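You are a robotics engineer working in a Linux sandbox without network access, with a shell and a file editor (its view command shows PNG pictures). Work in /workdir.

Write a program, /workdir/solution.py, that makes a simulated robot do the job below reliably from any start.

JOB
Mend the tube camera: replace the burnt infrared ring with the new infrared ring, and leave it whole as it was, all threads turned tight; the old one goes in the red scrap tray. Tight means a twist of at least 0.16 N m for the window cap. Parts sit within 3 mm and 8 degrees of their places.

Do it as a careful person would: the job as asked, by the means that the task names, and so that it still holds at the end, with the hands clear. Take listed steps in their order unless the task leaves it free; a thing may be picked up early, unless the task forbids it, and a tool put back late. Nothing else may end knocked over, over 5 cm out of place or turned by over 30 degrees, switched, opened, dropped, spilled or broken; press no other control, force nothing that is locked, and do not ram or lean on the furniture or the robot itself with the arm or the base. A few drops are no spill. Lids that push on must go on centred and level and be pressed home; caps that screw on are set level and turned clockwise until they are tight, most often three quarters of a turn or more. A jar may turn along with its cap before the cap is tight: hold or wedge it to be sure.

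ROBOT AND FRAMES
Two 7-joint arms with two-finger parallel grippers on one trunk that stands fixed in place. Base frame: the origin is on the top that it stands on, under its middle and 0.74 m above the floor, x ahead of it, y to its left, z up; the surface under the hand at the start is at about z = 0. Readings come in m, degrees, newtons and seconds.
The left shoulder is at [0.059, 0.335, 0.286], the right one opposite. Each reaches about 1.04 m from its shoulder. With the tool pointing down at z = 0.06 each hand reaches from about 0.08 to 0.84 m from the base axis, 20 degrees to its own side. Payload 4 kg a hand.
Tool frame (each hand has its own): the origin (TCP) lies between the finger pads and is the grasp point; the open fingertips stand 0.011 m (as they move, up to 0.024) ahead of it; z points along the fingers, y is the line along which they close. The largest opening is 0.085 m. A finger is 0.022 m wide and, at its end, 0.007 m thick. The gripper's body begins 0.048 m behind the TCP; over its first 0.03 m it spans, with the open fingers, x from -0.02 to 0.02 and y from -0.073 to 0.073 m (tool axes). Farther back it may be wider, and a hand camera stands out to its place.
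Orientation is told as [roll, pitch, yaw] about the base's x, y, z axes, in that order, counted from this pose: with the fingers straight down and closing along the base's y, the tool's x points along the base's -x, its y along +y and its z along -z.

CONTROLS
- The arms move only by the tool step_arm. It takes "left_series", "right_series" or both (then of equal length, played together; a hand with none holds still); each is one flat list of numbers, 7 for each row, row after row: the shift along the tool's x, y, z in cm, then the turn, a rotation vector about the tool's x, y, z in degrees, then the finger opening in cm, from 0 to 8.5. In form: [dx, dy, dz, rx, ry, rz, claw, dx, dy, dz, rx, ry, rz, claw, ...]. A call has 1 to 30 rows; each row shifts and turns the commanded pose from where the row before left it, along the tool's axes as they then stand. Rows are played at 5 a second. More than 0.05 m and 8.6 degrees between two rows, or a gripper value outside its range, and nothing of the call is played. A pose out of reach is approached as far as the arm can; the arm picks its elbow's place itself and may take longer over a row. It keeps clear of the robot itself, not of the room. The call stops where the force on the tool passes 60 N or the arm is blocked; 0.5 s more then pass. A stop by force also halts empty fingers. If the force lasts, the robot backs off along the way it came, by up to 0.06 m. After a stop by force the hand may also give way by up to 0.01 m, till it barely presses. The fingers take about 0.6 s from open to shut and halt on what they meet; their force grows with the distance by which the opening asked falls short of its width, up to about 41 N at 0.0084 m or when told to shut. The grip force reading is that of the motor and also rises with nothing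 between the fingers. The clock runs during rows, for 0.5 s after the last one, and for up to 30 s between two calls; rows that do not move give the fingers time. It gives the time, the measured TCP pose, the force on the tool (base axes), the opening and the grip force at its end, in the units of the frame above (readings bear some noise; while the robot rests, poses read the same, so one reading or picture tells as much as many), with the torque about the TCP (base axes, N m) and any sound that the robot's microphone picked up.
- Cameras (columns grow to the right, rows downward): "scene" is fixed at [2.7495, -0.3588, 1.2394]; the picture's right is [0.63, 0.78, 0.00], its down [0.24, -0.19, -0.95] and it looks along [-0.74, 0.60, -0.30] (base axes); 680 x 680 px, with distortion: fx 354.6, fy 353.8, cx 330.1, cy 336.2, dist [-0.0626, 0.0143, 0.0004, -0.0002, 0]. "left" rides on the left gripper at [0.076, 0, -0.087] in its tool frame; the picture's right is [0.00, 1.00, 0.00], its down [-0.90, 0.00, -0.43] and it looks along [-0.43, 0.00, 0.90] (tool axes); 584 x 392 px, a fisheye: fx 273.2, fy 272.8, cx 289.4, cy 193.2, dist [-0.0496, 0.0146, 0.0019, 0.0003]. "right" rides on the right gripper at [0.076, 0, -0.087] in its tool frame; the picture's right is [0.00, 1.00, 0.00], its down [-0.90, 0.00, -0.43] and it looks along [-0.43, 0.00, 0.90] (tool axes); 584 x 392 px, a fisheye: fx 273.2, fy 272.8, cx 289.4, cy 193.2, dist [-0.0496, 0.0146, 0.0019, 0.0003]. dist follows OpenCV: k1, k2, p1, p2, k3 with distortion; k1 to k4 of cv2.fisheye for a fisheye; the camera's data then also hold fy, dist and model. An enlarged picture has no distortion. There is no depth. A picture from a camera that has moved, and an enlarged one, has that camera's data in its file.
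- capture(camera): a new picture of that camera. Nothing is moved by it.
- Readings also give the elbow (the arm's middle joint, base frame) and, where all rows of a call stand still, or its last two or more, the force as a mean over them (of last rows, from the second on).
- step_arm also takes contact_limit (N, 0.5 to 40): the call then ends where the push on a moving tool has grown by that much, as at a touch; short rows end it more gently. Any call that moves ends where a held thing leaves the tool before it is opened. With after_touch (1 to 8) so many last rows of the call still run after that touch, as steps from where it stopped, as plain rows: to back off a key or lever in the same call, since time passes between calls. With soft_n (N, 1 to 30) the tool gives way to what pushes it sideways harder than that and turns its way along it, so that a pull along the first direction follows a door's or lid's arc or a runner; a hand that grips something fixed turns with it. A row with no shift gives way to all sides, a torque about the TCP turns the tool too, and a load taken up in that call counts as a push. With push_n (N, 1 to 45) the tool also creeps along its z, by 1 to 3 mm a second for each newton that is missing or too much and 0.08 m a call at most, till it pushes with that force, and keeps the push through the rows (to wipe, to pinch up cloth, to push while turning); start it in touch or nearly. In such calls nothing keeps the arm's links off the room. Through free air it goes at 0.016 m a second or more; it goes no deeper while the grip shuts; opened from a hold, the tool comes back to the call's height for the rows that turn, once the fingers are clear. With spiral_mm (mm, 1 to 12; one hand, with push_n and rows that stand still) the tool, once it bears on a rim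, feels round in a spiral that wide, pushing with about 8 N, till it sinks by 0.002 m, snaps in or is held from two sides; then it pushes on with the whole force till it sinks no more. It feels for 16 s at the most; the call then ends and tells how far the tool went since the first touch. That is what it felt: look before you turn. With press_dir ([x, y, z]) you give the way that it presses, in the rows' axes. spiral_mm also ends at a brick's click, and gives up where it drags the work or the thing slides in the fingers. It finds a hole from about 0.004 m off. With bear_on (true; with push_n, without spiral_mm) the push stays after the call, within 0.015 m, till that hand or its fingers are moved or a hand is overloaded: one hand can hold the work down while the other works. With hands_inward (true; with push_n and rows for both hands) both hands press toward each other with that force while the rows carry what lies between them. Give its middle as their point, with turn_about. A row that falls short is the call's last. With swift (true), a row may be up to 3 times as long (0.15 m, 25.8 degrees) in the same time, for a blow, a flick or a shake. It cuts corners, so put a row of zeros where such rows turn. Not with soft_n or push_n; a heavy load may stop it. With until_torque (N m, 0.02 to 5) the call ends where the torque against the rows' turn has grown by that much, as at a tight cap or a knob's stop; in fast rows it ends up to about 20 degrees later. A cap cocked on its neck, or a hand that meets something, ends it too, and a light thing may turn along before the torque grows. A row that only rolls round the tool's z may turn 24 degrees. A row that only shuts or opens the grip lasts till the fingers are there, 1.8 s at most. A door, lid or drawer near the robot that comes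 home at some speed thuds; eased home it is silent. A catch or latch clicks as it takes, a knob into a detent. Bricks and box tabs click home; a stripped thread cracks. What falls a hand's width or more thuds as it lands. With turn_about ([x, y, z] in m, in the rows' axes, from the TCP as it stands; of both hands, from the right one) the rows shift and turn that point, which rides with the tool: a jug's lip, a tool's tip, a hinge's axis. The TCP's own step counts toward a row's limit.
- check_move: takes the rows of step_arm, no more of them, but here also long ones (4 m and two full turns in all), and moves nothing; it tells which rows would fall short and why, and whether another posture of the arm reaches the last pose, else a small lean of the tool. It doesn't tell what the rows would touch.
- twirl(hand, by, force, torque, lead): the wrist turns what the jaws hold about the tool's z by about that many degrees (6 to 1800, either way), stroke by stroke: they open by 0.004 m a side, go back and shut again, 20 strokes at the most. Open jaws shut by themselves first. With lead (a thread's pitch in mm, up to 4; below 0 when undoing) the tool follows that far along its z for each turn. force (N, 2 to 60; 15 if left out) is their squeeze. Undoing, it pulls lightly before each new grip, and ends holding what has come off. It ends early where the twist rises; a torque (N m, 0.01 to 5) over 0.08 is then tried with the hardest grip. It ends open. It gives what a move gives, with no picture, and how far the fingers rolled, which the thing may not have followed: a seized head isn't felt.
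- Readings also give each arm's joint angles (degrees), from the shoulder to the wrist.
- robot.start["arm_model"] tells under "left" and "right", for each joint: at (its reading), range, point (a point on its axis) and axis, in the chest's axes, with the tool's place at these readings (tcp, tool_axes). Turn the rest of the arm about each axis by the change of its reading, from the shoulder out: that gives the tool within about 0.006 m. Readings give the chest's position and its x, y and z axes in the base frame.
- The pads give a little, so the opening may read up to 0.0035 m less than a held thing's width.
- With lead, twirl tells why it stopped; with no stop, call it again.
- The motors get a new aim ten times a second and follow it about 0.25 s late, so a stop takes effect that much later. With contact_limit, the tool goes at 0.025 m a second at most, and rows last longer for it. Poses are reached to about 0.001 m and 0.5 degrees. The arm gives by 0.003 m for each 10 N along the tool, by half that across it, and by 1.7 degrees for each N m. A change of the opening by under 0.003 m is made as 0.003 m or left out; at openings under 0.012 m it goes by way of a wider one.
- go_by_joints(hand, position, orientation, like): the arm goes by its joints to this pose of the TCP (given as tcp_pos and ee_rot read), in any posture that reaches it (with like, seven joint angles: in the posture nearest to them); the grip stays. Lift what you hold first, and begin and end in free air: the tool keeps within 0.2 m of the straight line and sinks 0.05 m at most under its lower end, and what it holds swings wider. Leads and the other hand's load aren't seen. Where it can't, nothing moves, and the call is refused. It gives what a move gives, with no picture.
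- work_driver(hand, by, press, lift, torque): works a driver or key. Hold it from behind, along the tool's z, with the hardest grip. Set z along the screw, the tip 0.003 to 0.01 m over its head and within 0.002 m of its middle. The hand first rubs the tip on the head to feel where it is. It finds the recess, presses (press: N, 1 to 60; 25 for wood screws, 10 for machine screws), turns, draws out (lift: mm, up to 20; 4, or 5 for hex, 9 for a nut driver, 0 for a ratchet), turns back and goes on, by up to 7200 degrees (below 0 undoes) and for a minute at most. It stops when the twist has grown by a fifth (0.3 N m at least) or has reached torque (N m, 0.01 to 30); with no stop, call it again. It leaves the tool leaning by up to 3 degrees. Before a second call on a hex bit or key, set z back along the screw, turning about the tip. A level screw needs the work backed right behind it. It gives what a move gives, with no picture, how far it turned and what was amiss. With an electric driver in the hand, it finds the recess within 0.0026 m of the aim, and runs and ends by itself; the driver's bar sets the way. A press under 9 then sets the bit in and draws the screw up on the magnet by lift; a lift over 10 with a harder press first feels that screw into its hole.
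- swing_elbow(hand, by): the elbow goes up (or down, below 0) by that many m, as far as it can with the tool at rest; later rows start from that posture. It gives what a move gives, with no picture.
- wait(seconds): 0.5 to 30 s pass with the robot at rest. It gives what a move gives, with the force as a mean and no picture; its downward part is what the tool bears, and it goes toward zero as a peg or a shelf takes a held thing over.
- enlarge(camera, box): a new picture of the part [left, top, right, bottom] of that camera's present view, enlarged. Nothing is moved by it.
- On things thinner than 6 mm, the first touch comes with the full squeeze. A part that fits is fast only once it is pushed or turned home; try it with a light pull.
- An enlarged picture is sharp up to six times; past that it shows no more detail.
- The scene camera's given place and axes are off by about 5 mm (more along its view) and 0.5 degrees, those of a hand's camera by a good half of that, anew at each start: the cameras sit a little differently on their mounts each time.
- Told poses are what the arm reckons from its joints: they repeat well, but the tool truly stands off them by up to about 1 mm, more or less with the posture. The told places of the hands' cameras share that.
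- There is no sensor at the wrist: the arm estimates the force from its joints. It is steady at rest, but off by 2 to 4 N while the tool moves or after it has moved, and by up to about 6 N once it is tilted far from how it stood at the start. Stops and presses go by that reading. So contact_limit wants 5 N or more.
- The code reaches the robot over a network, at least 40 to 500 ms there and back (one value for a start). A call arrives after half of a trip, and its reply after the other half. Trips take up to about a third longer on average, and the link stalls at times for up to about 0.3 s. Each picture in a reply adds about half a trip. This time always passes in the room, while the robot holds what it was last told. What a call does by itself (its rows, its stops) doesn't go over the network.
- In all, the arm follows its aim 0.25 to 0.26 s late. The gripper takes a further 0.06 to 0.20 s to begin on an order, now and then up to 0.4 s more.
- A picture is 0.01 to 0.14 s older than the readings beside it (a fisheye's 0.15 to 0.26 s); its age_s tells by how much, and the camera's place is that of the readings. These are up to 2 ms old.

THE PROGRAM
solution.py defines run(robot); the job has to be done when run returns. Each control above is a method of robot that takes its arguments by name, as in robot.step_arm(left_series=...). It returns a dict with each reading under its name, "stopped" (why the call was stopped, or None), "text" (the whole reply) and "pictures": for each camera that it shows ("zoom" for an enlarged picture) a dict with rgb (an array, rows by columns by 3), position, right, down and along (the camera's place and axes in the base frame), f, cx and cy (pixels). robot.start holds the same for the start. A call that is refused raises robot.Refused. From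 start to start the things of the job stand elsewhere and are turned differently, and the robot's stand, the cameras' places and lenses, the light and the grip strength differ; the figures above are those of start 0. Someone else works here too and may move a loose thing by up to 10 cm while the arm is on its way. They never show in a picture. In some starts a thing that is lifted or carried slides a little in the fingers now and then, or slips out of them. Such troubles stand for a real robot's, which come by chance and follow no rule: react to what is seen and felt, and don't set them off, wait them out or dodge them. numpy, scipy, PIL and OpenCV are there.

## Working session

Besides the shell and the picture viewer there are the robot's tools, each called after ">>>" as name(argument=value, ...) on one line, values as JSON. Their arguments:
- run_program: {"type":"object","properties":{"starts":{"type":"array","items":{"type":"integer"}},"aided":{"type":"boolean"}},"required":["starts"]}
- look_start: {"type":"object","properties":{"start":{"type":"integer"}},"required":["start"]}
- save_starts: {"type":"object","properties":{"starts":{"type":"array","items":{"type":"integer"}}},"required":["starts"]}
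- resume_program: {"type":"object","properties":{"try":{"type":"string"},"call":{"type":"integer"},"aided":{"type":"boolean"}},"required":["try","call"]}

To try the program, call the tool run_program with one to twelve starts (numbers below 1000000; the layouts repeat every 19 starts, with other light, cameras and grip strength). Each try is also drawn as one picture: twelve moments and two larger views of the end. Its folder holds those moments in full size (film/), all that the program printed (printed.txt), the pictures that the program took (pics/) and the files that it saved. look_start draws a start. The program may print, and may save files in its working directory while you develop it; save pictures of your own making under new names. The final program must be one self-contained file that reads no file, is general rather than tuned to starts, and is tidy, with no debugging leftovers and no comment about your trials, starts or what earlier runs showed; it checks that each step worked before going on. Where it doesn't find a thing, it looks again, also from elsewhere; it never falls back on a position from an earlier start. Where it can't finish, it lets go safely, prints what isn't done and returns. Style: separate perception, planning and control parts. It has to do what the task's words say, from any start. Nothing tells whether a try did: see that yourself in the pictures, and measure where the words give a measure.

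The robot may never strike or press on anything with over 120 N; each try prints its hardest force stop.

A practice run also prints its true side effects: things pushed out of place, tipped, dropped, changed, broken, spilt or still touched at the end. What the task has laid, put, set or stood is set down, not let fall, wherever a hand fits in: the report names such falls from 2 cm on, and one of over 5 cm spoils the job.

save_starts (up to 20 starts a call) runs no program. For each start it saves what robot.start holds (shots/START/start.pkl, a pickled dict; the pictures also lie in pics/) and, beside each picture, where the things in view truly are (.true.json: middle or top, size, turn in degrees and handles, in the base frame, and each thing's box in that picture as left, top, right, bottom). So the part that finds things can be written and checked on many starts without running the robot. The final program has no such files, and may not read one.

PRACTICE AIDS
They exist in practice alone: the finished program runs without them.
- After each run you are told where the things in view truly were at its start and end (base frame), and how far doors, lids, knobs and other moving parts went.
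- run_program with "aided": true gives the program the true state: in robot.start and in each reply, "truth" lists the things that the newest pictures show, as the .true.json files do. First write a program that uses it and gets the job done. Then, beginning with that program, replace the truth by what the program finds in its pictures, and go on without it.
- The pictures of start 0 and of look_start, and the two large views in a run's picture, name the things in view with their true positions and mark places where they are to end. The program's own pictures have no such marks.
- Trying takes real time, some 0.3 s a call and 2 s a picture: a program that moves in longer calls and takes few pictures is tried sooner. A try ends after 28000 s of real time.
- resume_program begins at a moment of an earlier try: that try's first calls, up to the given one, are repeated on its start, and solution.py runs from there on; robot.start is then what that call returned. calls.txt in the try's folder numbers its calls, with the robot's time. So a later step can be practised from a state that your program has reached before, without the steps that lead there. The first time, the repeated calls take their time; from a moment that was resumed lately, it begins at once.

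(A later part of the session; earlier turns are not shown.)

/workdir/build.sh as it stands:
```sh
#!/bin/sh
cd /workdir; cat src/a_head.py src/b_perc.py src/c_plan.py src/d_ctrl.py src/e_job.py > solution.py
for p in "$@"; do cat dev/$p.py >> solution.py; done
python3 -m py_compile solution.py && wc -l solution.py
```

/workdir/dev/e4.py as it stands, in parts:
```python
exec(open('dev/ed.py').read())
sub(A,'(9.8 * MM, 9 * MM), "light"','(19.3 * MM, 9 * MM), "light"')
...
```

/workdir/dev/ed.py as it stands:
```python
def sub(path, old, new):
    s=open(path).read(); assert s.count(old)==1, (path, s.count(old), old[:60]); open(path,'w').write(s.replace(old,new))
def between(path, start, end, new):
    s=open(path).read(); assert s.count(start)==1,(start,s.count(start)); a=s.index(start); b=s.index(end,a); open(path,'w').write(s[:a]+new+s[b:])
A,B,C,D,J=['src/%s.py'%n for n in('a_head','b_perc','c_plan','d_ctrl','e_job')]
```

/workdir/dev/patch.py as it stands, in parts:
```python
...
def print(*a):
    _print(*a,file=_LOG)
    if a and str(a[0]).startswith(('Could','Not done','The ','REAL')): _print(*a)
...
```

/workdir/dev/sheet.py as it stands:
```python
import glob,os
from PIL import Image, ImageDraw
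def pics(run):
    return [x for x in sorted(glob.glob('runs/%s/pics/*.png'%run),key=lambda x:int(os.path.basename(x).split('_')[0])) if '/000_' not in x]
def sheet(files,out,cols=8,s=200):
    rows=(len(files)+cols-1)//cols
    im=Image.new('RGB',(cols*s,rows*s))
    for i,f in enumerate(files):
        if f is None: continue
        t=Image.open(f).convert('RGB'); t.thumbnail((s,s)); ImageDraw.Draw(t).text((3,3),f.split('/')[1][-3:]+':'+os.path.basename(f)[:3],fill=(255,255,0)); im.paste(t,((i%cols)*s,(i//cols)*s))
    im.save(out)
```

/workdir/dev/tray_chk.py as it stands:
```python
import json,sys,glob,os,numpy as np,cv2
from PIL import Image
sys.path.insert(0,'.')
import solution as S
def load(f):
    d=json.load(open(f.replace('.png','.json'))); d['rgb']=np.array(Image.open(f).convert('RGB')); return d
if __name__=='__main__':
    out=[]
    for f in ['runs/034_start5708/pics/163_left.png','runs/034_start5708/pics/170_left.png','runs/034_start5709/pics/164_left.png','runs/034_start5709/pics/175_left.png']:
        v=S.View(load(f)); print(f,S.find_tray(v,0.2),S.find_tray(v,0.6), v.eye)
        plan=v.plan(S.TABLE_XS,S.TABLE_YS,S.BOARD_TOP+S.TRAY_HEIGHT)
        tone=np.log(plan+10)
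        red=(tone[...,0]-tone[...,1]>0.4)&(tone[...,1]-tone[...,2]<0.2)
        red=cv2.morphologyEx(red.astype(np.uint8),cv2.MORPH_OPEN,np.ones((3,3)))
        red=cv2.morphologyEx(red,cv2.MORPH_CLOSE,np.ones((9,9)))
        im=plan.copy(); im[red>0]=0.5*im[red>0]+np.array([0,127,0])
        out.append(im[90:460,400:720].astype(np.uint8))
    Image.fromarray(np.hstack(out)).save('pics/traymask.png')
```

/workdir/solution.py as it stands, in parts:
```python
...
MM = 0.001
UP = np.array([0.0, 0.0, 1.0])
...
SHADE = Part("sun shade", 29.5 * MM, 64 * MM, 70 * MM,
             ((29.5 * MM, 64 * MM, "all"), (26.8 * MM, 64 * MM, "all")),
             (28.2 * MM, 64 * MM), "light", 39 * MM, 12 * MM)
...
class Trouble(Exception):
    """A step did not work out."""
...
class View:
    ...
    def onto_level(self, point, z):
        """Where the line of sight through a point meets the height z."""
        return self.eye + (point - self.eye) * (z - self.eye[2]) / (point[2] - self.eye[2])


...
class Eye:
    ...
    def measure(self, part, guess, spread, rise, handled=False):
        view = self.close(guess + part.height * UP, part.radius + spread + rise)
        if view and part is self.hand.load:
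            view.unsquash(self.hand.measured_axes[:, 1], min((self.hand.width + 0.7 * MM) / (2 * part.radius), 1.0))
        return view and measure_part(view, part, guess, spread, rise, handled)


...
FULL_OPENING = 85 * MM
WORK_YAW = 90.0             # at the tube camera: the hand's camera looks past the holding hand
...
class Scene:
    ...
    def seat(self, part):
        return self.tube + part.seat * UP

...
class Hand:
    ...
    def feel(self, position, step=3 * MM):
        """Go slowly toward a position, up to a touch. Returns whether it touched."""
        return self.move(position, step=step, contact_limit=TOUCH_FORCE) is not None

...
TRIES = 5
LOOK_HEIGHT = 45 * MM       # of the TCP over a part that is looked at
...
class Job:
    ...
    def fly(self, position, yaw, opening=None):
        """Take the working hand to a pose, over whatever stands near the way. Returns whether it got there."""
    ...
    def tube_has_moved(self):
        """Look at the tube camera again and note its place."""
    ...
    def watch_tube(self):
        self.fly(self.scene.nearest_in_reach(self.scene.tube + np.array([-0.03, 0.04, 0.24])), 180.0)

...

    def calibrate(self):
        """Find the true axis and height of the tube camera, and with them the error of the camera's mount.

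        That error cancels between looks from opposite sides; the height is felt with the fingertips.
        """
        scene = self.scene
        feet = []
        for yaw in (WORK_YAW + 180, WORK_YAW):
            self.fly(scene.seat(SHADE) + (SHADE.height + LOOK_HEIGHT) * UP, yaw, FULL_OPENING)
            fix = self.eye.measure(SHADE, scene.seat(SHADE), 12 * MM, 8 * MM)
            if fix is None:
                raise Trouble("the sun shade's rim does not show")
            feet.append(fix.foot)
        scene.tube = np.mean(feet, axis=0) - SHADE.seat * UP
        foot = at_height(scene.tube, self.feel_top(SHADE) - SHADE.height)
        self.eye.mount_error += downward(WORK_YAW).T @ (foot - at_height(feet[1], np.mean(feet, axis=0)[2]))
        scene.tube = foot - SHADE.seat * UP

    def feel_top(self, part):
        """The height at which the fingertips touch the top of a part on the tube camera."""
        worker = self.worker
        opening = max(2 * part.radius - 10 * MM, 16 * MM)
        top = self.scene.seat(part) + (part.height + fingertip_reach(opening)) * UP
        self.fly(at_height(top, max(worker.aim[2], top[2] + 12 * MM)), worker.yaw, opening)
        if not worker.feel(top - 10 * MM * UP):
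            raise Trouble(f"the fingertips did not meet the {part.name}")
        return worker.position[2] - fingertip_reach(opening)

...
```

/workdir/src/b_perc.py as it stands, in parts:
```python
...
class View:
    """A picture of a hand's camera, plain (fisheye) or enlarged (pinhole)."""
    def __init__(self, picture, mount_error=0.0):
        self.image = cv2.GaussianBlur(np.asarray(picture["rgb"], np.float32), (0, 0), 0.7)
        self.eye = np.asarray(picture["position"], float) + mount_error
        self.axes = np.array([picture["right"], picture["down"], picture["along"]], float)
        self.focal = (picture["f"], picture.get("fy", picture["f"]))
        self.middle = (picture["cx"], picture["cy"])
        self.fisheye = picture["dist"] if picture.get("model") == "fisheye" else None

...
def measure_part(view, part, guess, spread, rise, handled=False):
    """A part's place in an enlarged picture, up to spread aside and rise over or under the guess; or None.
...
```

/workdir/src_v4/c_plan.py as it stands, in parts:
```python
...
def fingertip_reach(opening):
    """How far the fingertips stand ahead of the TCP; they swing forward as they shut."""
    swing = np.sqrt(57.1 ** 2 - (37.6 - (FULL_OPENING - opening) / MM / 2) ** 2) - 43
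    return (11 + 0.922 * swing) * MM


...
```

>>> run_program(starts=[5710,5711,5712,5713,5714,5715,5716,5717,5718,5719,5727,5728], aided=false)

```text
start 5710: the program ran to its end; ended at 660 s after 265 calls; force stops 0; side effects: none; picture: runs/035_start5710/film.png
truly, at the start (base frame, m): tube camera middle [0.546, -0.062, 0.067], turned 92.0 degrees; new infrared ring middle [0.543, 0.121, 0.015], turned -79.0 degrees; window cap middle [0.546, -0.062, 0.111], turned 92.0 degrees; sun shade middle [0.546, -0.062, 0.111], turned 92.0 degrees; red scrap tray top [0.446, 0.06, 0.013], turned 81.0 degrees; red scrap tray middle [0.446, 0.06, 0.02], turned 81.0 degrees; grey job board middle [0.522, -0.015, 0.005], turned 91.0 degrees; tube camera leaflet middle [0.199, -0.039, 0.133], turned 83.0 degrees
truly, at the end (base frame, m): tube camera middle [0.551, -0.066, 0.067], turned 93.0 degrees; new infrared ring middle [0.551, -0.066, 0.103], turned 4.0 degrees; lamp diffuser middle [0.552, -0.066, 0.113], turned 94.0 degrees; lens collar middle [0.551, -0.066, 0.123], turned 105.0 degrees; window cap middle [0.551, -0.066, 0.111], turned 82.0 degrees; sun shade middle [0.551, -0.066, 0.111], turned 93.0 degrees; burnt infrared ring middle [0.446, 0.061, 0.019], turned 44.0 degrees; red scrap tray top [0.446, 0.061, 0.013], turned 81.0 degrees; grey job board middle [0.522, -0.014, 0.005], turned 91.0 degrees; red scrap tray middle [0.446, 0.061, 0.02], turned 81.0 degrees; tube camera leaflet middle [0.199, -0.039, 0.133], turned 83.0 degrees
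The tube camera is mended and the burnt ring lies in the scrap tray.

start 5711: the program ran to its end; ended at 622 s after 272 calls; force stops 0; side effects: none; picture: runs/035_start5711/film.png
truly, at the start (base frame, m): tube camera middle [0.478, -0.058, 0.067], turned 98.0 degrees; new infrared ring middle [0.612, 0.116, 0.015], turned -120.0 degrees; window cap middle [0.478, -0.058, 0.111], turned 98.0 degrees; sun shade middle [0.478, -0.058, 0.111], turned 98.0 degrees; red scrap tray top [0.525, 0.208, 0.013], turned 90.0 degrees; red scrap tray middle [0.525, 0.208, 0.02], turned 90.0 degrees; grey job board middle [0.494, -0.02, 0.005], turned 90.0 degrees; tube camera leaflet middle [0.219, -0.023, 0.133], turned 91.0 degrees
truly, at the end (base frame, m): tube camera middle [0.482, -0.064, 0.067], turned 102.0 degrees; new infrared ring middle [0.481, -0.063, 0.103], turned -108.0 degrees; lamp diffuser middle [0.481, -0.064, 0.113], turned 102.0 degrees; lens collar middle [0.482, -0.064, 0.123], turned 136.0 degrees; window cap middle [0.482, -0.064, 0.111], turned -79.0 degrees; sun shade middle [0.482, -0.064, 0.111], turned 99.0 degrees; burnt infrared ring middle [0.524, 0.208, 0.019], turned 61.0 degrees; red scrap tray top [0.525, 0.209, 0.013], turned 90.0 degrees; grey job board middle [0.494, -0.018, 0.005], turned 90.0 degrees; tube camera leaflet middle [0.219, -0.023, 0.133], turned 91.0 degrees; red scrap tray middle [0.525, 0.209, 0.02], turned 90.0 degrees; orange t-shirt middle [0.189, -0.519, 0.046], its own corners (two of the hem, then the upper outer ends) [[0.145, -0.618, 0.002], [0.164, -0.585, 0.001], [0.229, -0.616, 0.03], [0.214, -0.616, 0.004]], the middle of its top edge [0.21, -0.46, 0.078], 12% lying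 open
The tube camera is mended and the burnt ring lies in the scrap tray.

start 5712: the program ran to its end; ended at 75 s after 52 calls; force stops 0; side effects: none; picture: runs/035_start5712/film.png
truly, at the start (base frame, m): tube camera middle [0.584, -0.064, 0.067], turned 84.0 degrees; new infrared ring middle [0.648, 0.058, 0.015], turned -61.0 degrees; window cap middle [0.584, -0.064, 0.111], turned 84.0 degrees; sun shade middle [0.584, -0.064, 0.111], turned 84.0 degrees; red scrap tray top [0.576, 0.209, 0.013], turned 89.0 degrees; red scrap tray middle [0.576, 0.209, 0.02], turned 89.0 degrees; tube camera leaflet middle [0.218, 0.005, 0.133], turned 80.0 degrees; grey job board middle [0.542, -0.018, 0.005], turned 89.0 degrees
truly, at the end (base frame, m): tube camera middle [0.553, -0.033, 0.067], turned 84.0 degrees; new infrared ring middle [0.648, 0.058, 0.014], turned -61.0 degrees; window cap middle [0.553, -0.033, 0.111], turned 84.0 degrees; sun shade middle [0.553, -0.033, 0.111], turned 84.0 degrees; red scrap tray top [0.576, 0.209, 0.013], turned 89.0 degrees; grey job board middle [0.542, -0.018, 0.004], turned 89.0 degrees; red scrap tray middle [0.576, 0.209, 0.02], turned 89.0 degrees; tube camera leaflet middle [0.218, 0.005, 0.133], turned 80.0 degrees
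Could not measure the tube camera: the fingertips did not meet the sun shade.
Not done: measure the tube camera; take off the sun shade; unscrew the window cap; take off the lens collar; take off the lamp diffuser; lay the burnt ring in the scrap tray; fit the new ring; fit the lamp diffuser; fit the lens collar; screw the window cap tight; press on the sun shade; leave the tube camera in its place.

start 5713: the program ran to its end; ended at 644 s after 266 calls; force stops 0; side effects: none; picture: runs/035_start5713/film.png
truly, at the start (base frame, m): tube camera middle [0.443, -0.063, 0.067], turned 142.0 degrees; new infrared ring middle [0.454, 0.074, 0.015], turned -153.0 degrees; window cap middle [0.443, -0.063, 0.111], turned 142.0 degrees; sun shade middle [0.443, -0.063, 0.111], turned 142.0 degrees; red scrap tray top [0.558, 0.147, 0.013], turned -100.0 degrees; red scrap tray middle [0.558, 0.147, 0.02], turned -100.0 degrees; tube camera leaflet middle [0.232, 0.019, 0.133], turned 88.0 degrees; grey job board middle [0.493, -0.034, 0.005], turned 90.0 degrees
truly, at the end (base frame, m): tube camera middle [0.445, -0.067, 0.067], turned 146.0 degrees; new infrared ring middle [0.445, -0.067, 0.103], turned -64.0 degrees; lamp diffuser middle [0.445, -0.066, 0.113], turned 143.0 degrees; lens collar middle [0.445, -0.068, 0.123], turned 144.0 degrees; window cap middle [0.445, -0.067, 0.111], turned -33.0 degrees; sun shade middle [0.445, -0.067, 0.111], turned 143.0 degrees; burnt infrared ring middle [0.559, 0.148, 0.019], turned 175.0 degrees; red scrap tray top [0.558, 0.148, 0.013], turned -100.0 degrees; grey job board middle [0.493, -0.033, 0.005], turned 90.0 degrees; tube camera leaflet middle [0.232, 0.019, 0.133],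 turned 88.0 degrees; red scrap tray middle [0.558, 0.148, 0.02], turned -100.0 degrees; orange t-shirt middle [0.189, -0.519, 0.046], its own corners (two of the hem, then the upper outer ends) [[0.145, -0.618, 0.002], [0.164, -0.585, 0.001], [0.229, -0.616, 0.03], [0.214, -0.616, 0.004]], the middle of its top edge [0.21, -0.46, 0.078], 12% lying open
The tube camera is mended and the burnt ring lies in the scrap tray.

start 5714: the program ran to its end; ended at 710 s after 296 calls; force stops 0; side effects: none; picture: runs/035_start5714/film.png
truly, at the start (base frame, m): tube camera middle [0.605, -0.136, 0.067], turned 107.0 degrees; new infrared ring middle [0.623, -0.034, 0.015], turned -166.0 degrees; window cap middle [0.605, -0.136, 0.111], turned 107.0 degrees; sun shade middle [0.605, -0.136, 0.111], turned 107.0 degrees; red scrap tray top [0.509, -0.011, 0.013], turned 109.0 degrees; red scrap tray middle [0.509, -0.011, 0.02], turned 109.0 degrees; grey job board middle [0.532, -0.13, 0.005], turned 92.0 degrees; tube camera leaflet middle [0.215, -0.028, 0.133], turned 94.0 degrees
truly, at the end (base frame, m): tube camera middle [0.604, -0.136, 0.067], turned 102.0 degrees; new infrared ring middle [0.605, -0.135, 0.103], turned -107.0 degrees; lamp diffuser middle [0.604, -0.136, 0.113], turned 103.0 degrees; lens collar middle [0.604, -0.136, 0.123], turned 95.0 degrees; window cap middle [0.604, -0.136, 0.111], turned -77.0 degrees; sun shade middle [0.604, -0.136, 0.111], turned 103.0 degrees; burnt infrared ring middle [0.51, -0.01, 0.019], turned 162.0 degrees; red scrap tray top [0.509, -0.01, 0.013], turned 108.0 degrees; grey job board middle [0.532, -0.129, 0.005], turned 92.0 degrees; red scrap tray middle [0.509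, -0.01, 0.02], turned 108.0 degrees; tube camera leaflet middle [0.215, -0.028, 0.133], turned 94.0 degrees
The tube camera is mended and the burnt ring lies in the scrap tray.

start 5715: the program ran to its end; ended at 635 s after 273 calls; force stops 0; side effects: none; picture: runs/035_start5715/film.png
truly, at the start (base frame, m): tube camera middle [0.456, -0.052, 0.067], turned 94.0 degrees; new infrared ring middle [0.448, 0.094, 0.015], turned 167.0 degrees; window cap middle [0.456, -0.052, 0.111], turned 94.0 degrees; sun shade middle [0.456, -0.052, 0.111], turned 94.0 degrees; red scrap tray top [0.585, 0.19, 0.013], turned -126.0 degrees; tube camera leaflet middle [0.219, 0.02, 0.133], turned 78.0 degrees; grey job board middle [0.512, -0.028, 0.005], turned 89.0 degrees; red scrap tray middle [0.585, 0.19, 0.02], turned -126.0 degrees
truly, at the end (base frame, m): tube camera middle [0.456, -0.06, 0.067], turned 100.0 degrees; new infrared ring middle [0.457, -0.059, 0.103], turned -171.0 degrees; lamp diffuser middle [0.457, -0.06, 0.113], turned 100.0 degrees; lens collar middle [0.457, -0.06, 0.123], turned 104.0 degrees; window cap middle [0.456, -0.06, 0.111], turned -80.0 degrees; sun shade middle [0.456, -0.06, 0.111], turned 96.0 degrees; burnt infrared ring middle [0.585, 0.191, 0.019], turned 16.0 degrees; red scrap tray top [0.585, 0.192, 0.013], turned -127.0 degrees; grey job board middle [0.512, -0.026, 0.005], turned 89.0 degrees; tube camera leaflet middle [0.219, 0.02, 0.133], turned 78.0 degrees; red scrap tray middle [0.585, 0.192, 0.02], turned -127.0 degrees; orange t-shirt middle [0.189, -0.519, 0.046], its own corners (two of the hem, then the upper outer ends) [[0.145, -0.618, 0.002], [0.164, -0.585, 0.001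], [0.229, -0.616, 0.03], [0.214, -0.616, 0.004]], the middle of its top edge [0.21, -0.46, 0.078], 12% lying open
The tube camera is mended and the burnt ring lies in the scrap tray.

start 5716: the program ran to its end; ended at 621 s after 271 calls; force stops 0; side effects: none; picture: runs/035_start5716/film.png
truly, at the start (base frame, m): tube camera middle [0.479, -0.064, 0.067], turned 134.0 degrees; new infrared ring middle [0.629, 0.068, 0.015], turned -125.0 degrees; window cap middle [0.479, -0.064, 0.111], turned 134.0 degrees; sun shade middle [0.479, -0.064, 0.111], turned 134.0 degrees; red scrap tray top [0.47, 0.084, 0.013], turned 140.0 degrees; red scrap tray middle [0.47, 0.084, 0.02], turned 140.0 degrees; grey job board middle [0.522, 0.001, 0.005], turned 89.0 degrees; tube camera leaflet middle [0.203, -0.036, 0.133], turned 93.0 degrees
truly, at the end (base frame, m): tube camera middle [0.476, -0.068, 0.067], turned 135.0 degrees; new infrared ring middle [0.477, -0.068, 0.103], turned -134.0 degrees; lamp diffuser middle [0.477, -0.068, 0.113], turned 134.0 degrees; lens collar middle [0.476, -0.068, 0.123], turned 135.0 degrees; window cap middle [0.476, -0.068, 0.111], turned -44.0 degrees; sun shade middle [0.476, -0.068, 0.111], turned 133.0 degrees; burnt infrared ring middle [0.47, 0.084, 0.019], turned 145.0 degrees; red scrap tray top [0.47, 0.085, 0.013], turned 140.0 degrees; grey job board middle [0.522, 0.002, 0.005], turned 89.0 degrees; red scrap tray middle [0.47, 0.085, 0.02], turned 140.0 degrees; tube camera leaflet middle [0.203, -0.036, 0.133], turned 93.0 degrees; orange t-shirt middle [0.189, -0.519, 0.046], its own corners (two of the hem, then the upper outer ends) [[0.145, -0.618, 0.002], [0.164,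 -0.585, 0.001], [0.229, -0.616, 0.03], [0.214, -0.616, 0.004]], the middle of its top edge [0.21, -0.46, 0.078], 12% lying open
The tube camera is mended and the burnt ring lies in the scrap tray.

start 5717: the program ran to its end; ended at 717 s after 264 calls; force stops 0; side effects: none; picture: runs/035_start5717/film.png
truly, at the start (base frame, m): tube camera middle [0.455, -0.156, 0.067], turned 49.0 degrees; new infrared ring middle [0.639, 0.078, 0.015], turned 158.0 degrees; window cap middle [0.455, -0.156, 0.111], turned 49.0 degrees; sun shade middle [0.455, -0.156, 0.111], turned 49.0 degrees; red scrap tray top [0.497, 0.031, 0.013], turned 93.0 degrees; red scrap tray middle [0.497, 0.031, 0.02], turned 93.0 degrees; grey job board middle [0.53, -0.128, 0.005], turned 88.0 degrees; tube camera leaflet middle [0.233, -0.033, 0.133], turned 100.0 degrees
truly, at the end (base frame, m): tube camera middle [0.457, -0.161, 0.067], turned 56.0 degrees; new infrared ring middle [0.457, -0.161, 0.103], turned 147.0 degrees; lamp diffuser middle [0.457, -0.16, 0.113], turned 47.0 degrees; lens collar middle [0.456, -0.161, 0.123], turned 57.0 degrees; window cap middle [0.457, -0.161, 0.111], turned 37.0 degrees; sun shade middle [0.457, -0.161, 0.111], turned 50.0 degrees; burnt infrared ring middle [0.496, 0.031, 0.019], turned 16.0 degrees; red scrap tray top [0.496, 0.032, 0.013], turned 92.0 degrees; grey job board middle [0.53, -0.127, 0.005], turned 87.0 degrees; tube camera leaflet middle [0.233, -0.033, 0.133], turned 100.0 degrees; red scrap tray middle [0.496, 0.032, 0.02], turned 92.0 degrees; orange t-shirt middle [0.189, -0.619, 0.046], its own corners (two of the hem, then the upper outer ends) [[0.145, -0.718, 0.002], [0.165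, -0.685, 0.001], [0.229, -0.715, 0.03], [0.214, -0.716, 0.004]], the middle of its top edge [0.211, -0.56, 0.078], 12% lying open
The tube camera is mended and the burnt ring lies in the scrap tray.

start 5718: the program ran to its end; ended at 654 s after 270 calls; force stops 0; side effects: none; picture: runs/035_start5718/film.png
truly, at the start (base frame, m): tube camera middle [0.541, -0.046, 0.067], turned 71.0 degrees; new infrared ring middle [0.646, 0.083, 0.015], turned 142.0 degrees; window cap middle [0.541, -0.046, 0.111], turned 71.0 degrees; sun shade middle [0.541, -0.046, 0.111], turned 71.0 degrees; red scrap tray top [0.497, 0.153, 0.013], turned -92.0 degrees; red scrap tray middle [0.497, 0.153, 0.02], turned -92.0 degrees; tube camera leaflet middle [0.208, -0.001, 0.133], turned 79.0 degrees; grey job board middle [0.515, -0.03, 0.005], turned 90.0 degrees
truly, at the end (base frame, m): tube camera middle [0.544, -0.051, 0.067], turned 79.0 degrees; new infrared ring middle [0.544, -0.052, 0.103], turned 134.0 degrees; lamp diffuser middle [0.543, -0.051, 0.113], turned 79.0 degrees; lens collar middle [0.544, -0.051, 0.123], turned 80.0 degrees; window cap middle [0.544, -0.051, 0.111], turned -98.0 degrees; sun shade middle [0.544, -0.051, 0.111], turned 77.0 degrees; burnt infrared ring middle [0.497, 0.153, 0.019], turned 113.0 degrees; red scrap tray top [0.497, 0.154, 0.013], turned -92.0 degrees; grey job board middle [0.515, -0.029, 0.005], turned 90.0 degrees; red scrap tray middle [0.497, 0.154, 0.02], turned -92.0 degrees; tube camera leaflet middle [0.208, -0.001, 0.133], turned 79.0 degrees
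The tube camera is mended and the burnt ring lies in the scrap tray.

start 5719: the program ran to its end; ended at 658 s after 265 calls; force stops 0; side effects: none; picture: runs/035_start5719/film.png
truly, at the start (base frame, m): tube camera middle [0.441, 0.063, 0.067], turned 104.0 degrees; new infrared ring middle [0.613, 0.021, 0.015], turned 139.0 degrees; window cap middle [0.441, 0.063, 0.111], turned 104.0 degrees; sun shade middle [0.441, 0.063, 0.111], turned 104.0 degrees; red scrap tray top [0.654, 0.136, 0.013], turned 82.0 degrees; tube camera leaflet middle [0.21, -0.014, 0.133], turned 95.0 degrees; grey job board middle [0.516, -0.016, 0.005], turned 89.0 degrees; red scrap tray middle [0.655, 0.136, 0.02], turned 82.0 degrees
truly, at the end (base frame, m): tube camera middle [0.441, 0.058, 0.067], turned 101.0 degrees; new infrared ring middle [0.441, 0.058, 0.103], turned 132.0 degrees; lamp diffuser middle [0.441, 0.058, 0.113], turned 105.0 degrees; lens collar middle [0.44, 0.057, 0.123], turned 100.0 degrees; window cap middle [0.441, 0.058, 0.111], turned -78.0 degrees; sun shade middle [0.441, 0.058, 0.111], turned 103.0 degrees; burnt infrared ring middle [0.664, 0.137, 0.017], turned 53.0 degrees; red scrap tray top [0.66, 0.137, 0.012], turned 83.0 degrees; grey job board middle [0.516, -0.014, 0.005], turned 89.0 degrees; tube camera leaflet middle [0.21, -0.014, 0.133], turned 95.0 degrees; red scrap tray middle [0.661, 0.137, 0.019], turned 83.0 degrees
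The tube camera is mended and the burnt ring lies in the scrap tray.

start 5727: the program ran to its end; ended at 610 s after 281 calls; force stops 0; side effects: none; picture: runs/035_start5727/film.png
truly, at the start (base frame, m): tube camera middle [0.498, -0.057, 0.067], turned 104.0 degrees; new infrared ring middle [0.649, 0.025, 0.015], turned 134.0 degrees; window cap middle [0.498, -0.057, 0.111], turned 104.0 degrees; sun shade middle [0.498, -0.057, 0.111], turned 104.0 degrees; red scrap tray top [0.489, 0.08, 0.013], turned -28.0 degrees; red scrap tray middle [0.489, 0.08, 0.02], turned -28.0 degrees; tube camera leaflet middle [0.229, 0.016, 0.133], turned 74.0 degrees; grey job board middle [0.537, -0.008, 0.005], turned 90.0 degrees
truly, at the end (base frame, m): tube camera middle [0.5, -0.065, 0.067], turned 101.0 degrees; new infrared ring middle [0.5, -0.066, 0.103], turned 132.0 degrees; lamp diffuser middle [0.5, -0.065, 0.113], turned -19.0 degrees; lens collar middle [0.5, -0.065, 0.123], turned 101.0 degrees; window cap middle [0.5, -0.065, 0.111], turned -77.0 degrees; sun shade middle [0.5, -0.065, 0.111], turned 102.0 degrees; burnt infrared ring middle [0.49, 0.083, 0.019], turned 123.0 degrees; red scrap tray top [0.489, 0.081, 0.013], turned -28.0 degrees; grey job board middle [0.537, -0.007, 0.005], turned 90.0 degrees; red scrap tray middle [0.489, 0.081, 0.02], turned -28.0 degrees; tube camera leaflet middle [0.229, 0.016, 0.133], turned 74.0 degrees; orange t-shirt middle [0.189, -0.519, 0.046], its own corners (two of the hem, then the upper outer ends) [[0.145, -0.618, 0.002], [0.164, -0.585, 0.001], [0.229, -0.616, 0.03], [0.214, -0.616, 0.004]], the middle of its top edge [0.21, -0.46, 0.078], 12% lying open
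The tube camera is mended and the burnt ring lies in the scrap tray.

start 5728: the program ran to its end; ended at 612 s after 273 calls; force stops 0; side effects: none; picture: runs/035_start5728/film.png
truly, at the start (base frame, m): tube camera middle [0.51, -0.062, 0.067], turned 121.0 degrees; new infrared ring middle [0.453, 0.062, 0.015], turned -151.0 degrees; window cap middle [0.51, -0.062, 0.111], turned 121.0 degrees; sun shade middle [0.51, -0.062, 0.111], turned 121.0 degrees; red scrap tray top [0.636, 0.095, 0.013], turned -149.0 degrees; tube camera leaflet middle [0.266, 0.017, 0.133], turned 85.0 degrees; grey job board middle [0.54, -0.001, 0.005], turned 90.0 degrees; red scrap tray middle [0.636, 0.095, 0.02], turned -149.0 degrees
truly, at the end (base frame, m): tube camera middle [0.509, -0.07, 0.067], turned 125.0 degrees; new infrared ring middle [0.509, -0.069, 0.103], turned -144.0 degrees; lamp diffuser middle [0.509, -0.07, 0.113], turned 125.0 degrees; lens collar middle [0.508, -0.07, 0.123], turned 38.0 degrees; window cap middle [0.509, -0.07, 0.111], turned -56.0 degrees; sun shade middle [0.509, -0.07, 0.111], turned 122.0 degrees; burnt infrared ring middle [0.635, 0.095, 0.019], turned 24.0 degrees; red scrap tray top [0.636, 0.096, 0.013], turned -149.0 degrees; grey job board middle [0.54, 0.001, 0.005], turned 90.0 degrees; tube camera leaflet middle [0.266, 0.017, 0.133], turned 85.0 degrees; red scrap tray middle [0.636, 0.096, 0.02], turned -149.0 degrees
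The tube camera is mended and the burnt ring lies in the scrap tray.
```

```bash
cd /workdir && awk '{printf "%s:%s:%s ", $1,$2,$4}' runs/035_start5712/calls.txt; echo; ls runs/035_start5712 runs/035_start5712/film; python3 - <<'EOF'
exec(open('dev/sheet.py').read())
import json
p=pics('035_start5712')
for f in p:
    d=json.load(open(f.replace('.png','.json'))); print(f[-12:], [round(x,4) for x in d['position']], [round(x,3) for x in d['along']])
sheet(p,'pics/v5712.png',5,260)
EOF
for r in runs/035_start*; do echo $r cap $(grep -c capture $r/calls.txt) enl $(grep -c enlarge $r/calls.txt) twirl $(grep -c twirl $r/calls.txt); done
```

```text
1:3.4:go_by_joints 2:5.7:go_by_joints 3:6.4:step_arm 4:7.5:wait 5:7.5:capture 6:8.8:wait 7:8.9:enlarge 8:10.1:wait 9:10.2:enlarge 10:11.5:wait 11:11.5:enlarge 12:14.6:step_arm 13:17.5:step_arm 14:18.5:wait 15:18.6:capture 16:20.6:step_arm 17:21.6:wait 18:21.7:enlarge 19:24.6:step_arm 20:25.7:wait 21:25.7:enlarge 22:31.8:step_arm 23:32.9:wait 24:32.9:enlarge 25:36.6:step_arm 26:37.7:wait 27:37.7:enlarge 28:39.4:step_arm 29:41.0:step_arm 30:42.3:step_arm 31:44.5:step_arm 32:46.1:step_arm 33:47.5:step_arm 34:48.2:step_arm 35:49.8:step_arm 36:50.9:step_arm 37:51.9:wait 38:51.9:enlarge 39:55.1:step_arm 40:56.1:wait 41:56.2:enlarge 42:59.3:step_arm 43:62.4:step_arm 44:63.4:wait 45:63.5:enlarge 46:64.9:step_arm 47:67.5:step_arm 48:69.4:step_arm 49:70.4:step_arm 50:71.9:step_arm 51:73.7:step_arm 52:75.0:step_arm 
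runs/035_start5712:
calls.txt
film
film.png
pics
printed.txt
solution.py

runs/035_start5712/film:
00_0s.png
01_6s.png
02_11s.png
03_25s.png
04_32s.png
05_38s.png
06_44s.png
07_50s.png
08_55s.png
09_67s.png
10_74s.png
11_75s.png
006_left.png [0.3937, 0.05, 0.3863] [0.43, 0.002, -0.903]
008_zoom.png [0.3937, 0.05, 0.3863] [0.43, 0.002, -0.903]
010_zoom.png [0.3937, 0.05, 0.3863] [0.43, 0.002, -0.903]
013_zoom.png [0.3937, 0.05, 0.3863] [0.43, 0.002, -0.903]
018_left.png [0.6562, 0.0799, 0.3678] [-0.431, 0.0, -0.902]
021_zoom.png [0.6292, -0.0216, 0.3362] [-0.431, 0.001, -0.902]
025_zoom.png [0.6292, -0.0217, 0.3364] [-0.431, 0.001, -0.902]
029_zoom.png [0.6292, -0.0217, 0.3365] [-0.431, 0.001, -0.902]
033_zoom.png [0.6292, -0.0217, 0.3365] [-0.431, 0.001, -0.902]
046_zoom.png [0.6004, 0.0052, 0.3353] [-0.431, 0.001, -0.902]
050_zoom.png [0.5544, 0.0417, 0.2744] [-0.006, -0.43, -0.903]
055_zoom.png [0.5543, -0.1114, 0.2741] [-0.002, 0.43, -0.903]
runs/035_start5710 cap 4 enl 40 twirl 4
runs/035_start5711 cap 4 enl 40 twirl 4
runs/035_start5712 cap 2 enl 10 twirl 0
runs/035_start5713 cap 4 enl 40 twirl 4
runs/035_start5714 cap 4 enl 43 twirl 4
runs/035_start5715 cap 5 enl 43 twirl 4
runs/035_start5716 cap 4 enl 40 twirl 4
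runs/035_start5717 cap 4 enl 40 twirl 4
runs/035_start5718 cap 4 enl 40 twirl 4
runs/035_start5719 cap 4 enl 40 twirl 4
runs/035_start5727 cap 5 enl 42 twirl 4
runs/035_start5728 cap 4 enl 40 twirl 4
```

View /workdir/pics/v5712.png

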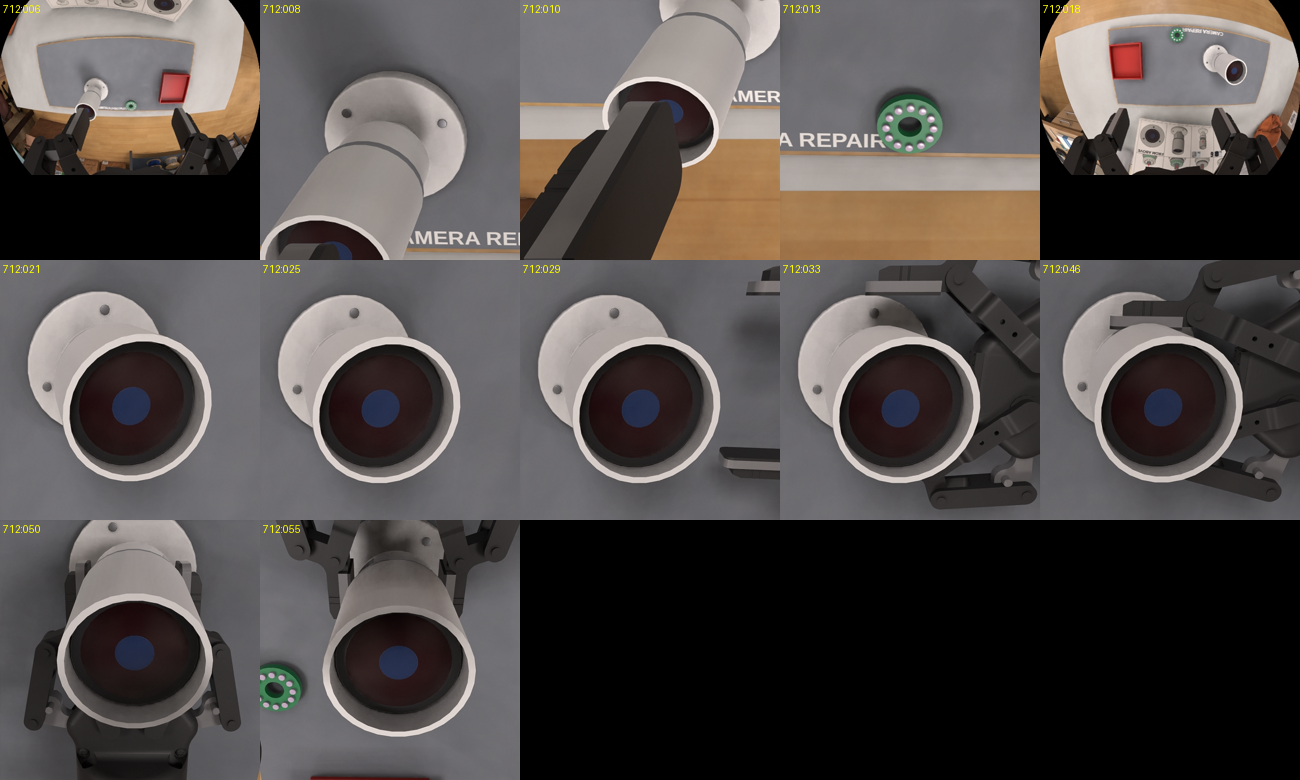

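```bash
cd /workdir && python3 - <<'EOF'
import sys; sys.path.insert(0,'dev'); sys.path.insert(0,'.')
import numpy as np, solution as S
from tray_chk import load
for n in ('046','050','055'):
    v=S.View(load('runs/035_start5712/pics/%s_zoom.png'%n))
    f=S.measure_part(v,S.SHADE,np.array([0.554,-0.034,0.079]),0.012,0.008); print(n,f.foot.round(4),round(f.support,2))
print(S.fingertip_reach(0.049))
EOF
cat > dev/h9.py <<'EOF'


def run(robot):
    print(robot.start["text"]); print(robot.start["stopped"])
EOF
./build.sh h9
```

```text
046 [ 0.5537 -0.035   0.0853] 0.99
050 [ 0.5553 -0.0321  0.0859] 0.98
055 [ 0.5514 -0.0338  0.0854] 0.99
0.020801488358864098
1322 solution.py
```

>>> resume_program(try="035_start5712", call=47, aided=false)

```text
start 5712: the program ran to its end; ended at 67 s after 0 calls; force stops 0; side effects: tube base is still touched; tube shade is still touched; picture: runs/036_start5712/film.png
truly, at the start (base frame, m): tube camera middle [0.584, -0.064, 0.067], turned 84.0 degrees; new infrared ring middle [0.648, 0.058, 0.015], turned -61.0 degrees; window cap middle [0.584, -0.064, 0.111], turned 84.0 degrees; sun shade middle [0.584, -0.064, 0.111], turned 84.0 degrees; red scrap tray top [0.576, 0.209, 0.013], turned 89.0 degrees; red scrap tray middle [0.576, 0.209, 0.02], turned 89.0 degrees; tube camera leaflet middle [0.218, 0.005, 0.133], turned 80.0 degrees; grey job board middle [0.542, -0.018, 0.005], turned 89.0 degrees
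truly, at the end (base frame, m): tube camera middle [0.553, -0.033, 0.067], turned 84.0 degrees; new infrared ring middle [0.648, 0.058, 0.015], turned -61.0 degrees; window cap middle [0.553, -0.033, 0.111], turned 84.0 degrees; sun shade middle [0.553, -0.033, 0.111], turned 84.0 degrees; red scrap tray top [0.576, 0.209, 0.013], turned 89.0 degrees; grey job board middle [0.542, -0.018, 0.004], turned 89.0 degrees; red scrap tray middle [0.576, 0.209, 0.02], turned 89.0 degrees; tube camera leaflet middle [0.218, 0.005, 0.133], turned 80.0 degrees
time: 67.5
left_tcp_pos: [0.5536, -0.0329, 0.1637]
left_ee_rot: [0.0, 0.0, 90.1]
left_ft_force: [0.3, 0.1, 3.2]
left_ft_torque: [0.01, 0.21, 0.11]
left_grip_width: 0.0497
left_grasp_force: 0.7
left_joint angles: [37.6, 47.9, 3.3, 59.5, -2.6, 72.6, 55.2]
left_elbow: [0.3111, 0.143, 0.5671]
right_tcp_pos: [0.5531, -0.0371, 0.0563]
right_ee_rot: [0.6, 82.3, -89.8]
right_ft_force: [-0.1, 2.6, -1.1]
right_ft_torque: [0.19, 0.01, -0.23]
right_grip_width: 0.0511
right_grasp_force: 45.3
right_joint angles: [-24.1, 82.8, -37.0, 88.8, -57.8, 52.9, 153.9]
right_elbow: [0.438, -0.506, 0.3418]
left joints allow a turn about the tool's z of: [140.0, -260.0]
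chest position: [-0.0, -0.0001, 0.286]
chest axes: [[1.0, 0.0, 0.0001], [0.0, 1.0, 0.0], [-0.0001, 0.0, 1.0]]
None
```

>>> resume_program(try="035_start5712", call=46, aided=false)

```text
start 5712: the program ran to its end; ended at 65 s after 0 calls; force stops 0; side effects: tube base is still touched; picture: runs/037_start5712/film.png
truly, at the start (base frame, m): tube camera middle [0.584, -0.064, 0.067], turned 84.0 degrees; new infrared ring middle [0.648, 0.058, 0.015], turned -61.0 degrees; window cap middle [0.584, -0.064, 0.111], turned 84.0 degrees; sun shade middle [0.584, -0.064, 0.111], turned 84.0 degrees; red scrap tray top [0.576, 0.209, 0.013], turned 89.0 degrees; red scrap tray middle [0.576, 0.209, 0.02], turned 89.0 degrees; tube camera leaflet middle [0.218, 0.005, 0.133], turned 80.0 degrees; grey job board middle [0.542, -0.018, 0.005], turned 89.0 degrees
truly, at the end (base frame, m): tube camera middle [0.553, -0.033, 0.067], turned 84.0 degrees; new infrared ring middle [0.648, 0.058, 0.015], turned -61.0 degrees; window cap middle [0.553, -0.033, 0.111], turned 84.0 degrees; sun shade middle [0.553, -0.033, 0.111], turned 84.0 degrees; red scrap tray top [0.576, 0.209, 0.013], turned 89.0 degrees; grey job board middle [0.542, -0.018, 0.005], turned 89.0 degrees; red scrap tray middle [0.576, 0.209, 0.02], turned 89.0 degrees; tube camera leaflet middle [0.218, 0.005, 0.133], turned 80.0 degrees
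time: 64.9
left_tcp_pos: [0.5535, -0.0334, 0.1875]
left_ee_rot: [0.1, 0.0, 90.1]
left_ft_force: [-0.6, -1.0, -1.7]
left_ft_torque: [0.23, -0.06, -0.08]
left_grip_width: 0.0491
left_grasp_force: 0.0
left_joint angles: [37.8, 47.0, 3.6, 56.9, -2.7, 76.2, 55.2]
left_elbow: [0.3071, 0.146, 0.5731]
right_tcp_pos: [0.5531, -0.0371, 0.0564]
right_ee_rot: [0.6, 82.3, -89.8]
right_ft_force: [-0.3, 4.4, -0.9]
right_ft_torque: [0.22, -0.34, -0.43]
right_grip_width: 0.0517
right_grasp_force: 45.3
right_joint angles: [-24.1, 82.9, -37.0, 88.9, -57.8, 52.8, 153.9]
right_elbow: [0.438, -0.506, 0.3418]
left joints allow a turn about the tool's z of: [140.0, -260.0]
chest position: [-0.0, -0.0001, 0.286]
chest axes: [[1.0, 0.0, 0.0], [0.0, 1.0, 0.0], [0.0, 0.0, 1.0]]
None
```

```bash
cd /workdir && ./build.sh && cmp solution.py final_v4.py && echo clean
```

```text
1318 solution.py
clean
```

```bash
cd /workdir && cat > dev/mount_stats.py <<'EOF'
import sys,glob,json,re; sys.path.insert(0,'dev'); sys.path.insert(0,'.')
import numpy as np, solution as S
from tray_chk import load
from multiprocessing import Pool
exec(open('dev/sheet.py').read())
def one(run):
    z=[(f,json.load(open(f.replace('.png','.json')))) for f in pics(run) if 'zoom' in f][:22]
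    for (f,a),(g,b) in zip(z,z[1:]):
        if a['along'][1]<-0.4 and b['along'][1]>0.4 and a['position'][2]<0.29:
            guess=np.array([*(np.add(a['position'],b['position'])/2)[:2],0.079])
            r=[S.measure_part(S.View(load(x)),S.SHADE,guess,0.012,0.008) for x in (f,g)]
            if not all(r): return run,None
            return run,np.array([*((r[0].foot-r[1].foot)/2)[:2],(r[0].foot[2]+r[1].foot[2])/2-0.079])*1000
    return run,None
if __name__=='__main__':
    runs={}
    for r in sorted(glob.glob('runs/0[123][0-9]_start*')):
        if len(glob.glob(r+'/pics/*zoom.png'))>=10: runs[r.split('start')[1]]=r[5:]
    with Pool(4) as p: R=p.map(one,list(runs.values()))
    a=np.array([e for _,e in R if e is not None]); print(len(a),len(R),'mean',a.mean(0).round(1),'sd',a.std(0).round(1),'min',a.min(0).round(1),'max',a.max(0).round(1))
    print(np.sort(a[:,2]).round(1))
EOF
timeout 570 python3 dev/mount_stats.py
```

```text
104 104 mean [ 0.2  0.1 -0.3] sd [2.1 2.3 3.2] min [-4.6 -4.4 -8.1] max [4.3 6.7 7.1]
[-8.1 -7.9 -7.  -6.8 -6.4 -5.7 -5.6 -5.5 -4.6 -4.6 -4.1 -3.9 -3.6 -3.5
 -3.3 -3.2 -3.2 -3.1 -2.8 -2.8 -2.8 -2.8 -2.7 -2.6 -2.6 -2.5 -2.4 -2.4
 -2.3 -2.3 -2.2 -2.2 -2.1 -1.9 -1.8 -1.8 -1.4 -1.4 -1.4 -1.2 -1.2 -1.2
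 -1.  -0.8 -0.8 -0.8 -0.8 -0.7 -0.6 -0.6 -0.5 -0.5 -0.4 -0.3 -0.3 -0.2
 -0.1 -0.  -0.   0.1  0.2  0.3  0.4  0.5  0.7  0.9  1.   1.1  1.2  1.2
  1.2  1.3  1.4  1.4  1.7  1.8  1.8  1.9  2.   2.1  2.2  2.2  2.4  2.5
  2.5  2.6  2.6  2.6  2.7  2.8  2.9  3.4  3.5  3.6  3.7  3.9  4.4  4.5
  4.8  4.9  5.4  6.5  6.6  7.1]
```

```bash
cd /workdir && python3 - <<'EOF'
exec(open('dev/ed.py').read())
sub(J,'''    def calibrate(self):
''','''    def look_from_both_sides(self):
        """Where the sun shade shows from the side opposite to the working one, and then from that."""
        scene = self.scene
        for _ in range(TRIES):
            fixes = []
            for yaw in (WORK_YAW + 180, WORK_YAW):
                self.fly(scene.seat(SHADE) + (SHADE.height + LOOK_HEIGHT) * UP, yaw, FULL_OPENING)
                fixes.append(self.eye.measure(SHADE, scene.seat(SHADE), 12 * MM, 8 * MM))
            if all(fixes):
                return [fix.foot for fix in fixes]
            self.watch_tube()
            self.tube_has_moved()
        raise Trouble("the sun shade's rim does not show")

    def calibrate(self):
''')
sub(J,'''        feet = []
        for yaw in (WORK_YAW + 180, WORK_YAW):
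            self.fly(scene.seat(SHADE) + (SHADE.height + LOOK_HEIGHT) * UP, yaw, FULL_OPENING)
            fix = self.eye.measure(SHADE, scene.seat(SHADE), 12 * MM, 8 * MM)
            if fix is None:
                raise Trouble("the sun shade's rim does not show")
            feet.append(fix.foot)
''','''        feet = self.look_from_both_sides()
''')
sub(J,"if not worker.feel(top - 10 * MM * UP):","if not worker.feel(top - 22 * MM * UP):")
EOF
./build.sh && diff final_v4.py solution.py; cat > dev/rise_chk.py <<'EOF'
import sys,glob,json; sys.path.insert(0,'dev'); sys.path.insert(0,'.')
import numpy as np, solution as S
from tray_chk import load
from multiprocessing import Pool
exec(open('dev/sheet.py').read())
OFFS=(-15,-12,-10,10,12,15)
def one(run):
    z=[(f,json.load(open(f.replace('.png','.json')))) for f in pics(run) if 'zoom' in f][:22]
    for k,((f,a),(g,b)) in enumerate(zip(z,z[1:])):
        if a['along'][1]<-0.4 and b['along'][1]>0.4 and a['position'][2]<0.29:
            guess=np.array([*(np.add(a['position'],b['position'])/2)[:2],0.079]); out=[]
            for x in (z[k-1][0],f,g):
                v=S.View(load(x)); r=S.measure_part(v,S.SHADE,guess,0.012,0.008)
                row=[]
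                for o in OFFS:
                    top=r.foot+S.SHADE.height*S.UP
                    q=S.measure_part(v,S.SHADE,v.onto_level(top,top[2]+o*1e-3)-S.SHADE.height*S.UP,0.012,0.008)
                    row.append(np.nan if q is None else np.linalg.norm(q.foot-r.foot)*1e3)
                out.append(row)
            return out
if __name__=='__main__':
    with Pool(4) as p: R=np.array(p.map(one,[r[5:] for r in sorted(glob.glob('runs/03[45]_start*'))]))
    print(OFFS); print('missed\n',np.isnan(R).sum(0)); print('over 1 mm\n',(R>1).sum(0), len(R))
EOF
timeout 550 python3 dev/rise_chk.py
```

```text
1326 solution.py
950a951,964
>     def look_from_both_sides(self):
>         """Where the sun shade shows from the side opposite to the working one, and then from that."""
>         scene = self.scene
>         for _ in range(TRIES):
>             fixes = []
>             for yaw in (WORK_YAW + 180, WORK_YAW):
>                 self.fly(scene.seat(SHADE) + (SHADE.height + LOOK_HEIGHT) * UP, yaw, FULL_OPENING)
>                 fixes.append(self.eye.measure(SHADE, scene.seat(SHADE), 12 * MM, 8 * MM))
>             if all(fixes):
>                 return [fix.foot for fix in fixes]
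>             self.watch_tube()
>             self.tube_has_moved()
>         raise Trouble("the sun shade's rim does not show")
> 
957,963c971
<         feet = []
<         for yaw in (WORK_YAW + 180, WORK_YAW):
<             self.fly(scene.seat(SHADE) + (SHADE.height + LOOK_HEIGHT) * UP, yaw, FULL_OPENING)
<             fix = self.eye.measure(SHADE, scene.seat(SHADE), 12 * MM, 8 * MM)
<             if fix is None:
<                 raise Trouble("the sun shade's rim does not show")
<             feet.append(fix.foot)
---
>         feet = self.look_from_both_sides()
975c983
<         if not worker.feel(top - 10 * MM * UP):
---
>         if not worker.feel(top - 22 * MM * UP):
(-15, -12, -10, 10, 12, 15)
missed
 [[ 5  0  0  0  0 15]
 [ 2  0  0  0  0  6]
 [ 0  0  0  0  0 20]]
over 1 mm
 [[17  0  0  0  0  7]
 [20  0  0  0  0 16]
 [22 14  0  0  0  2]] 22
```

```bash
cd /workdir && cp solution.py final_v5.py && tail -20 solution.py | head -3
```

```text
        finally:
            if self.scene.tube_held:
                self.holder.withdraw()
```

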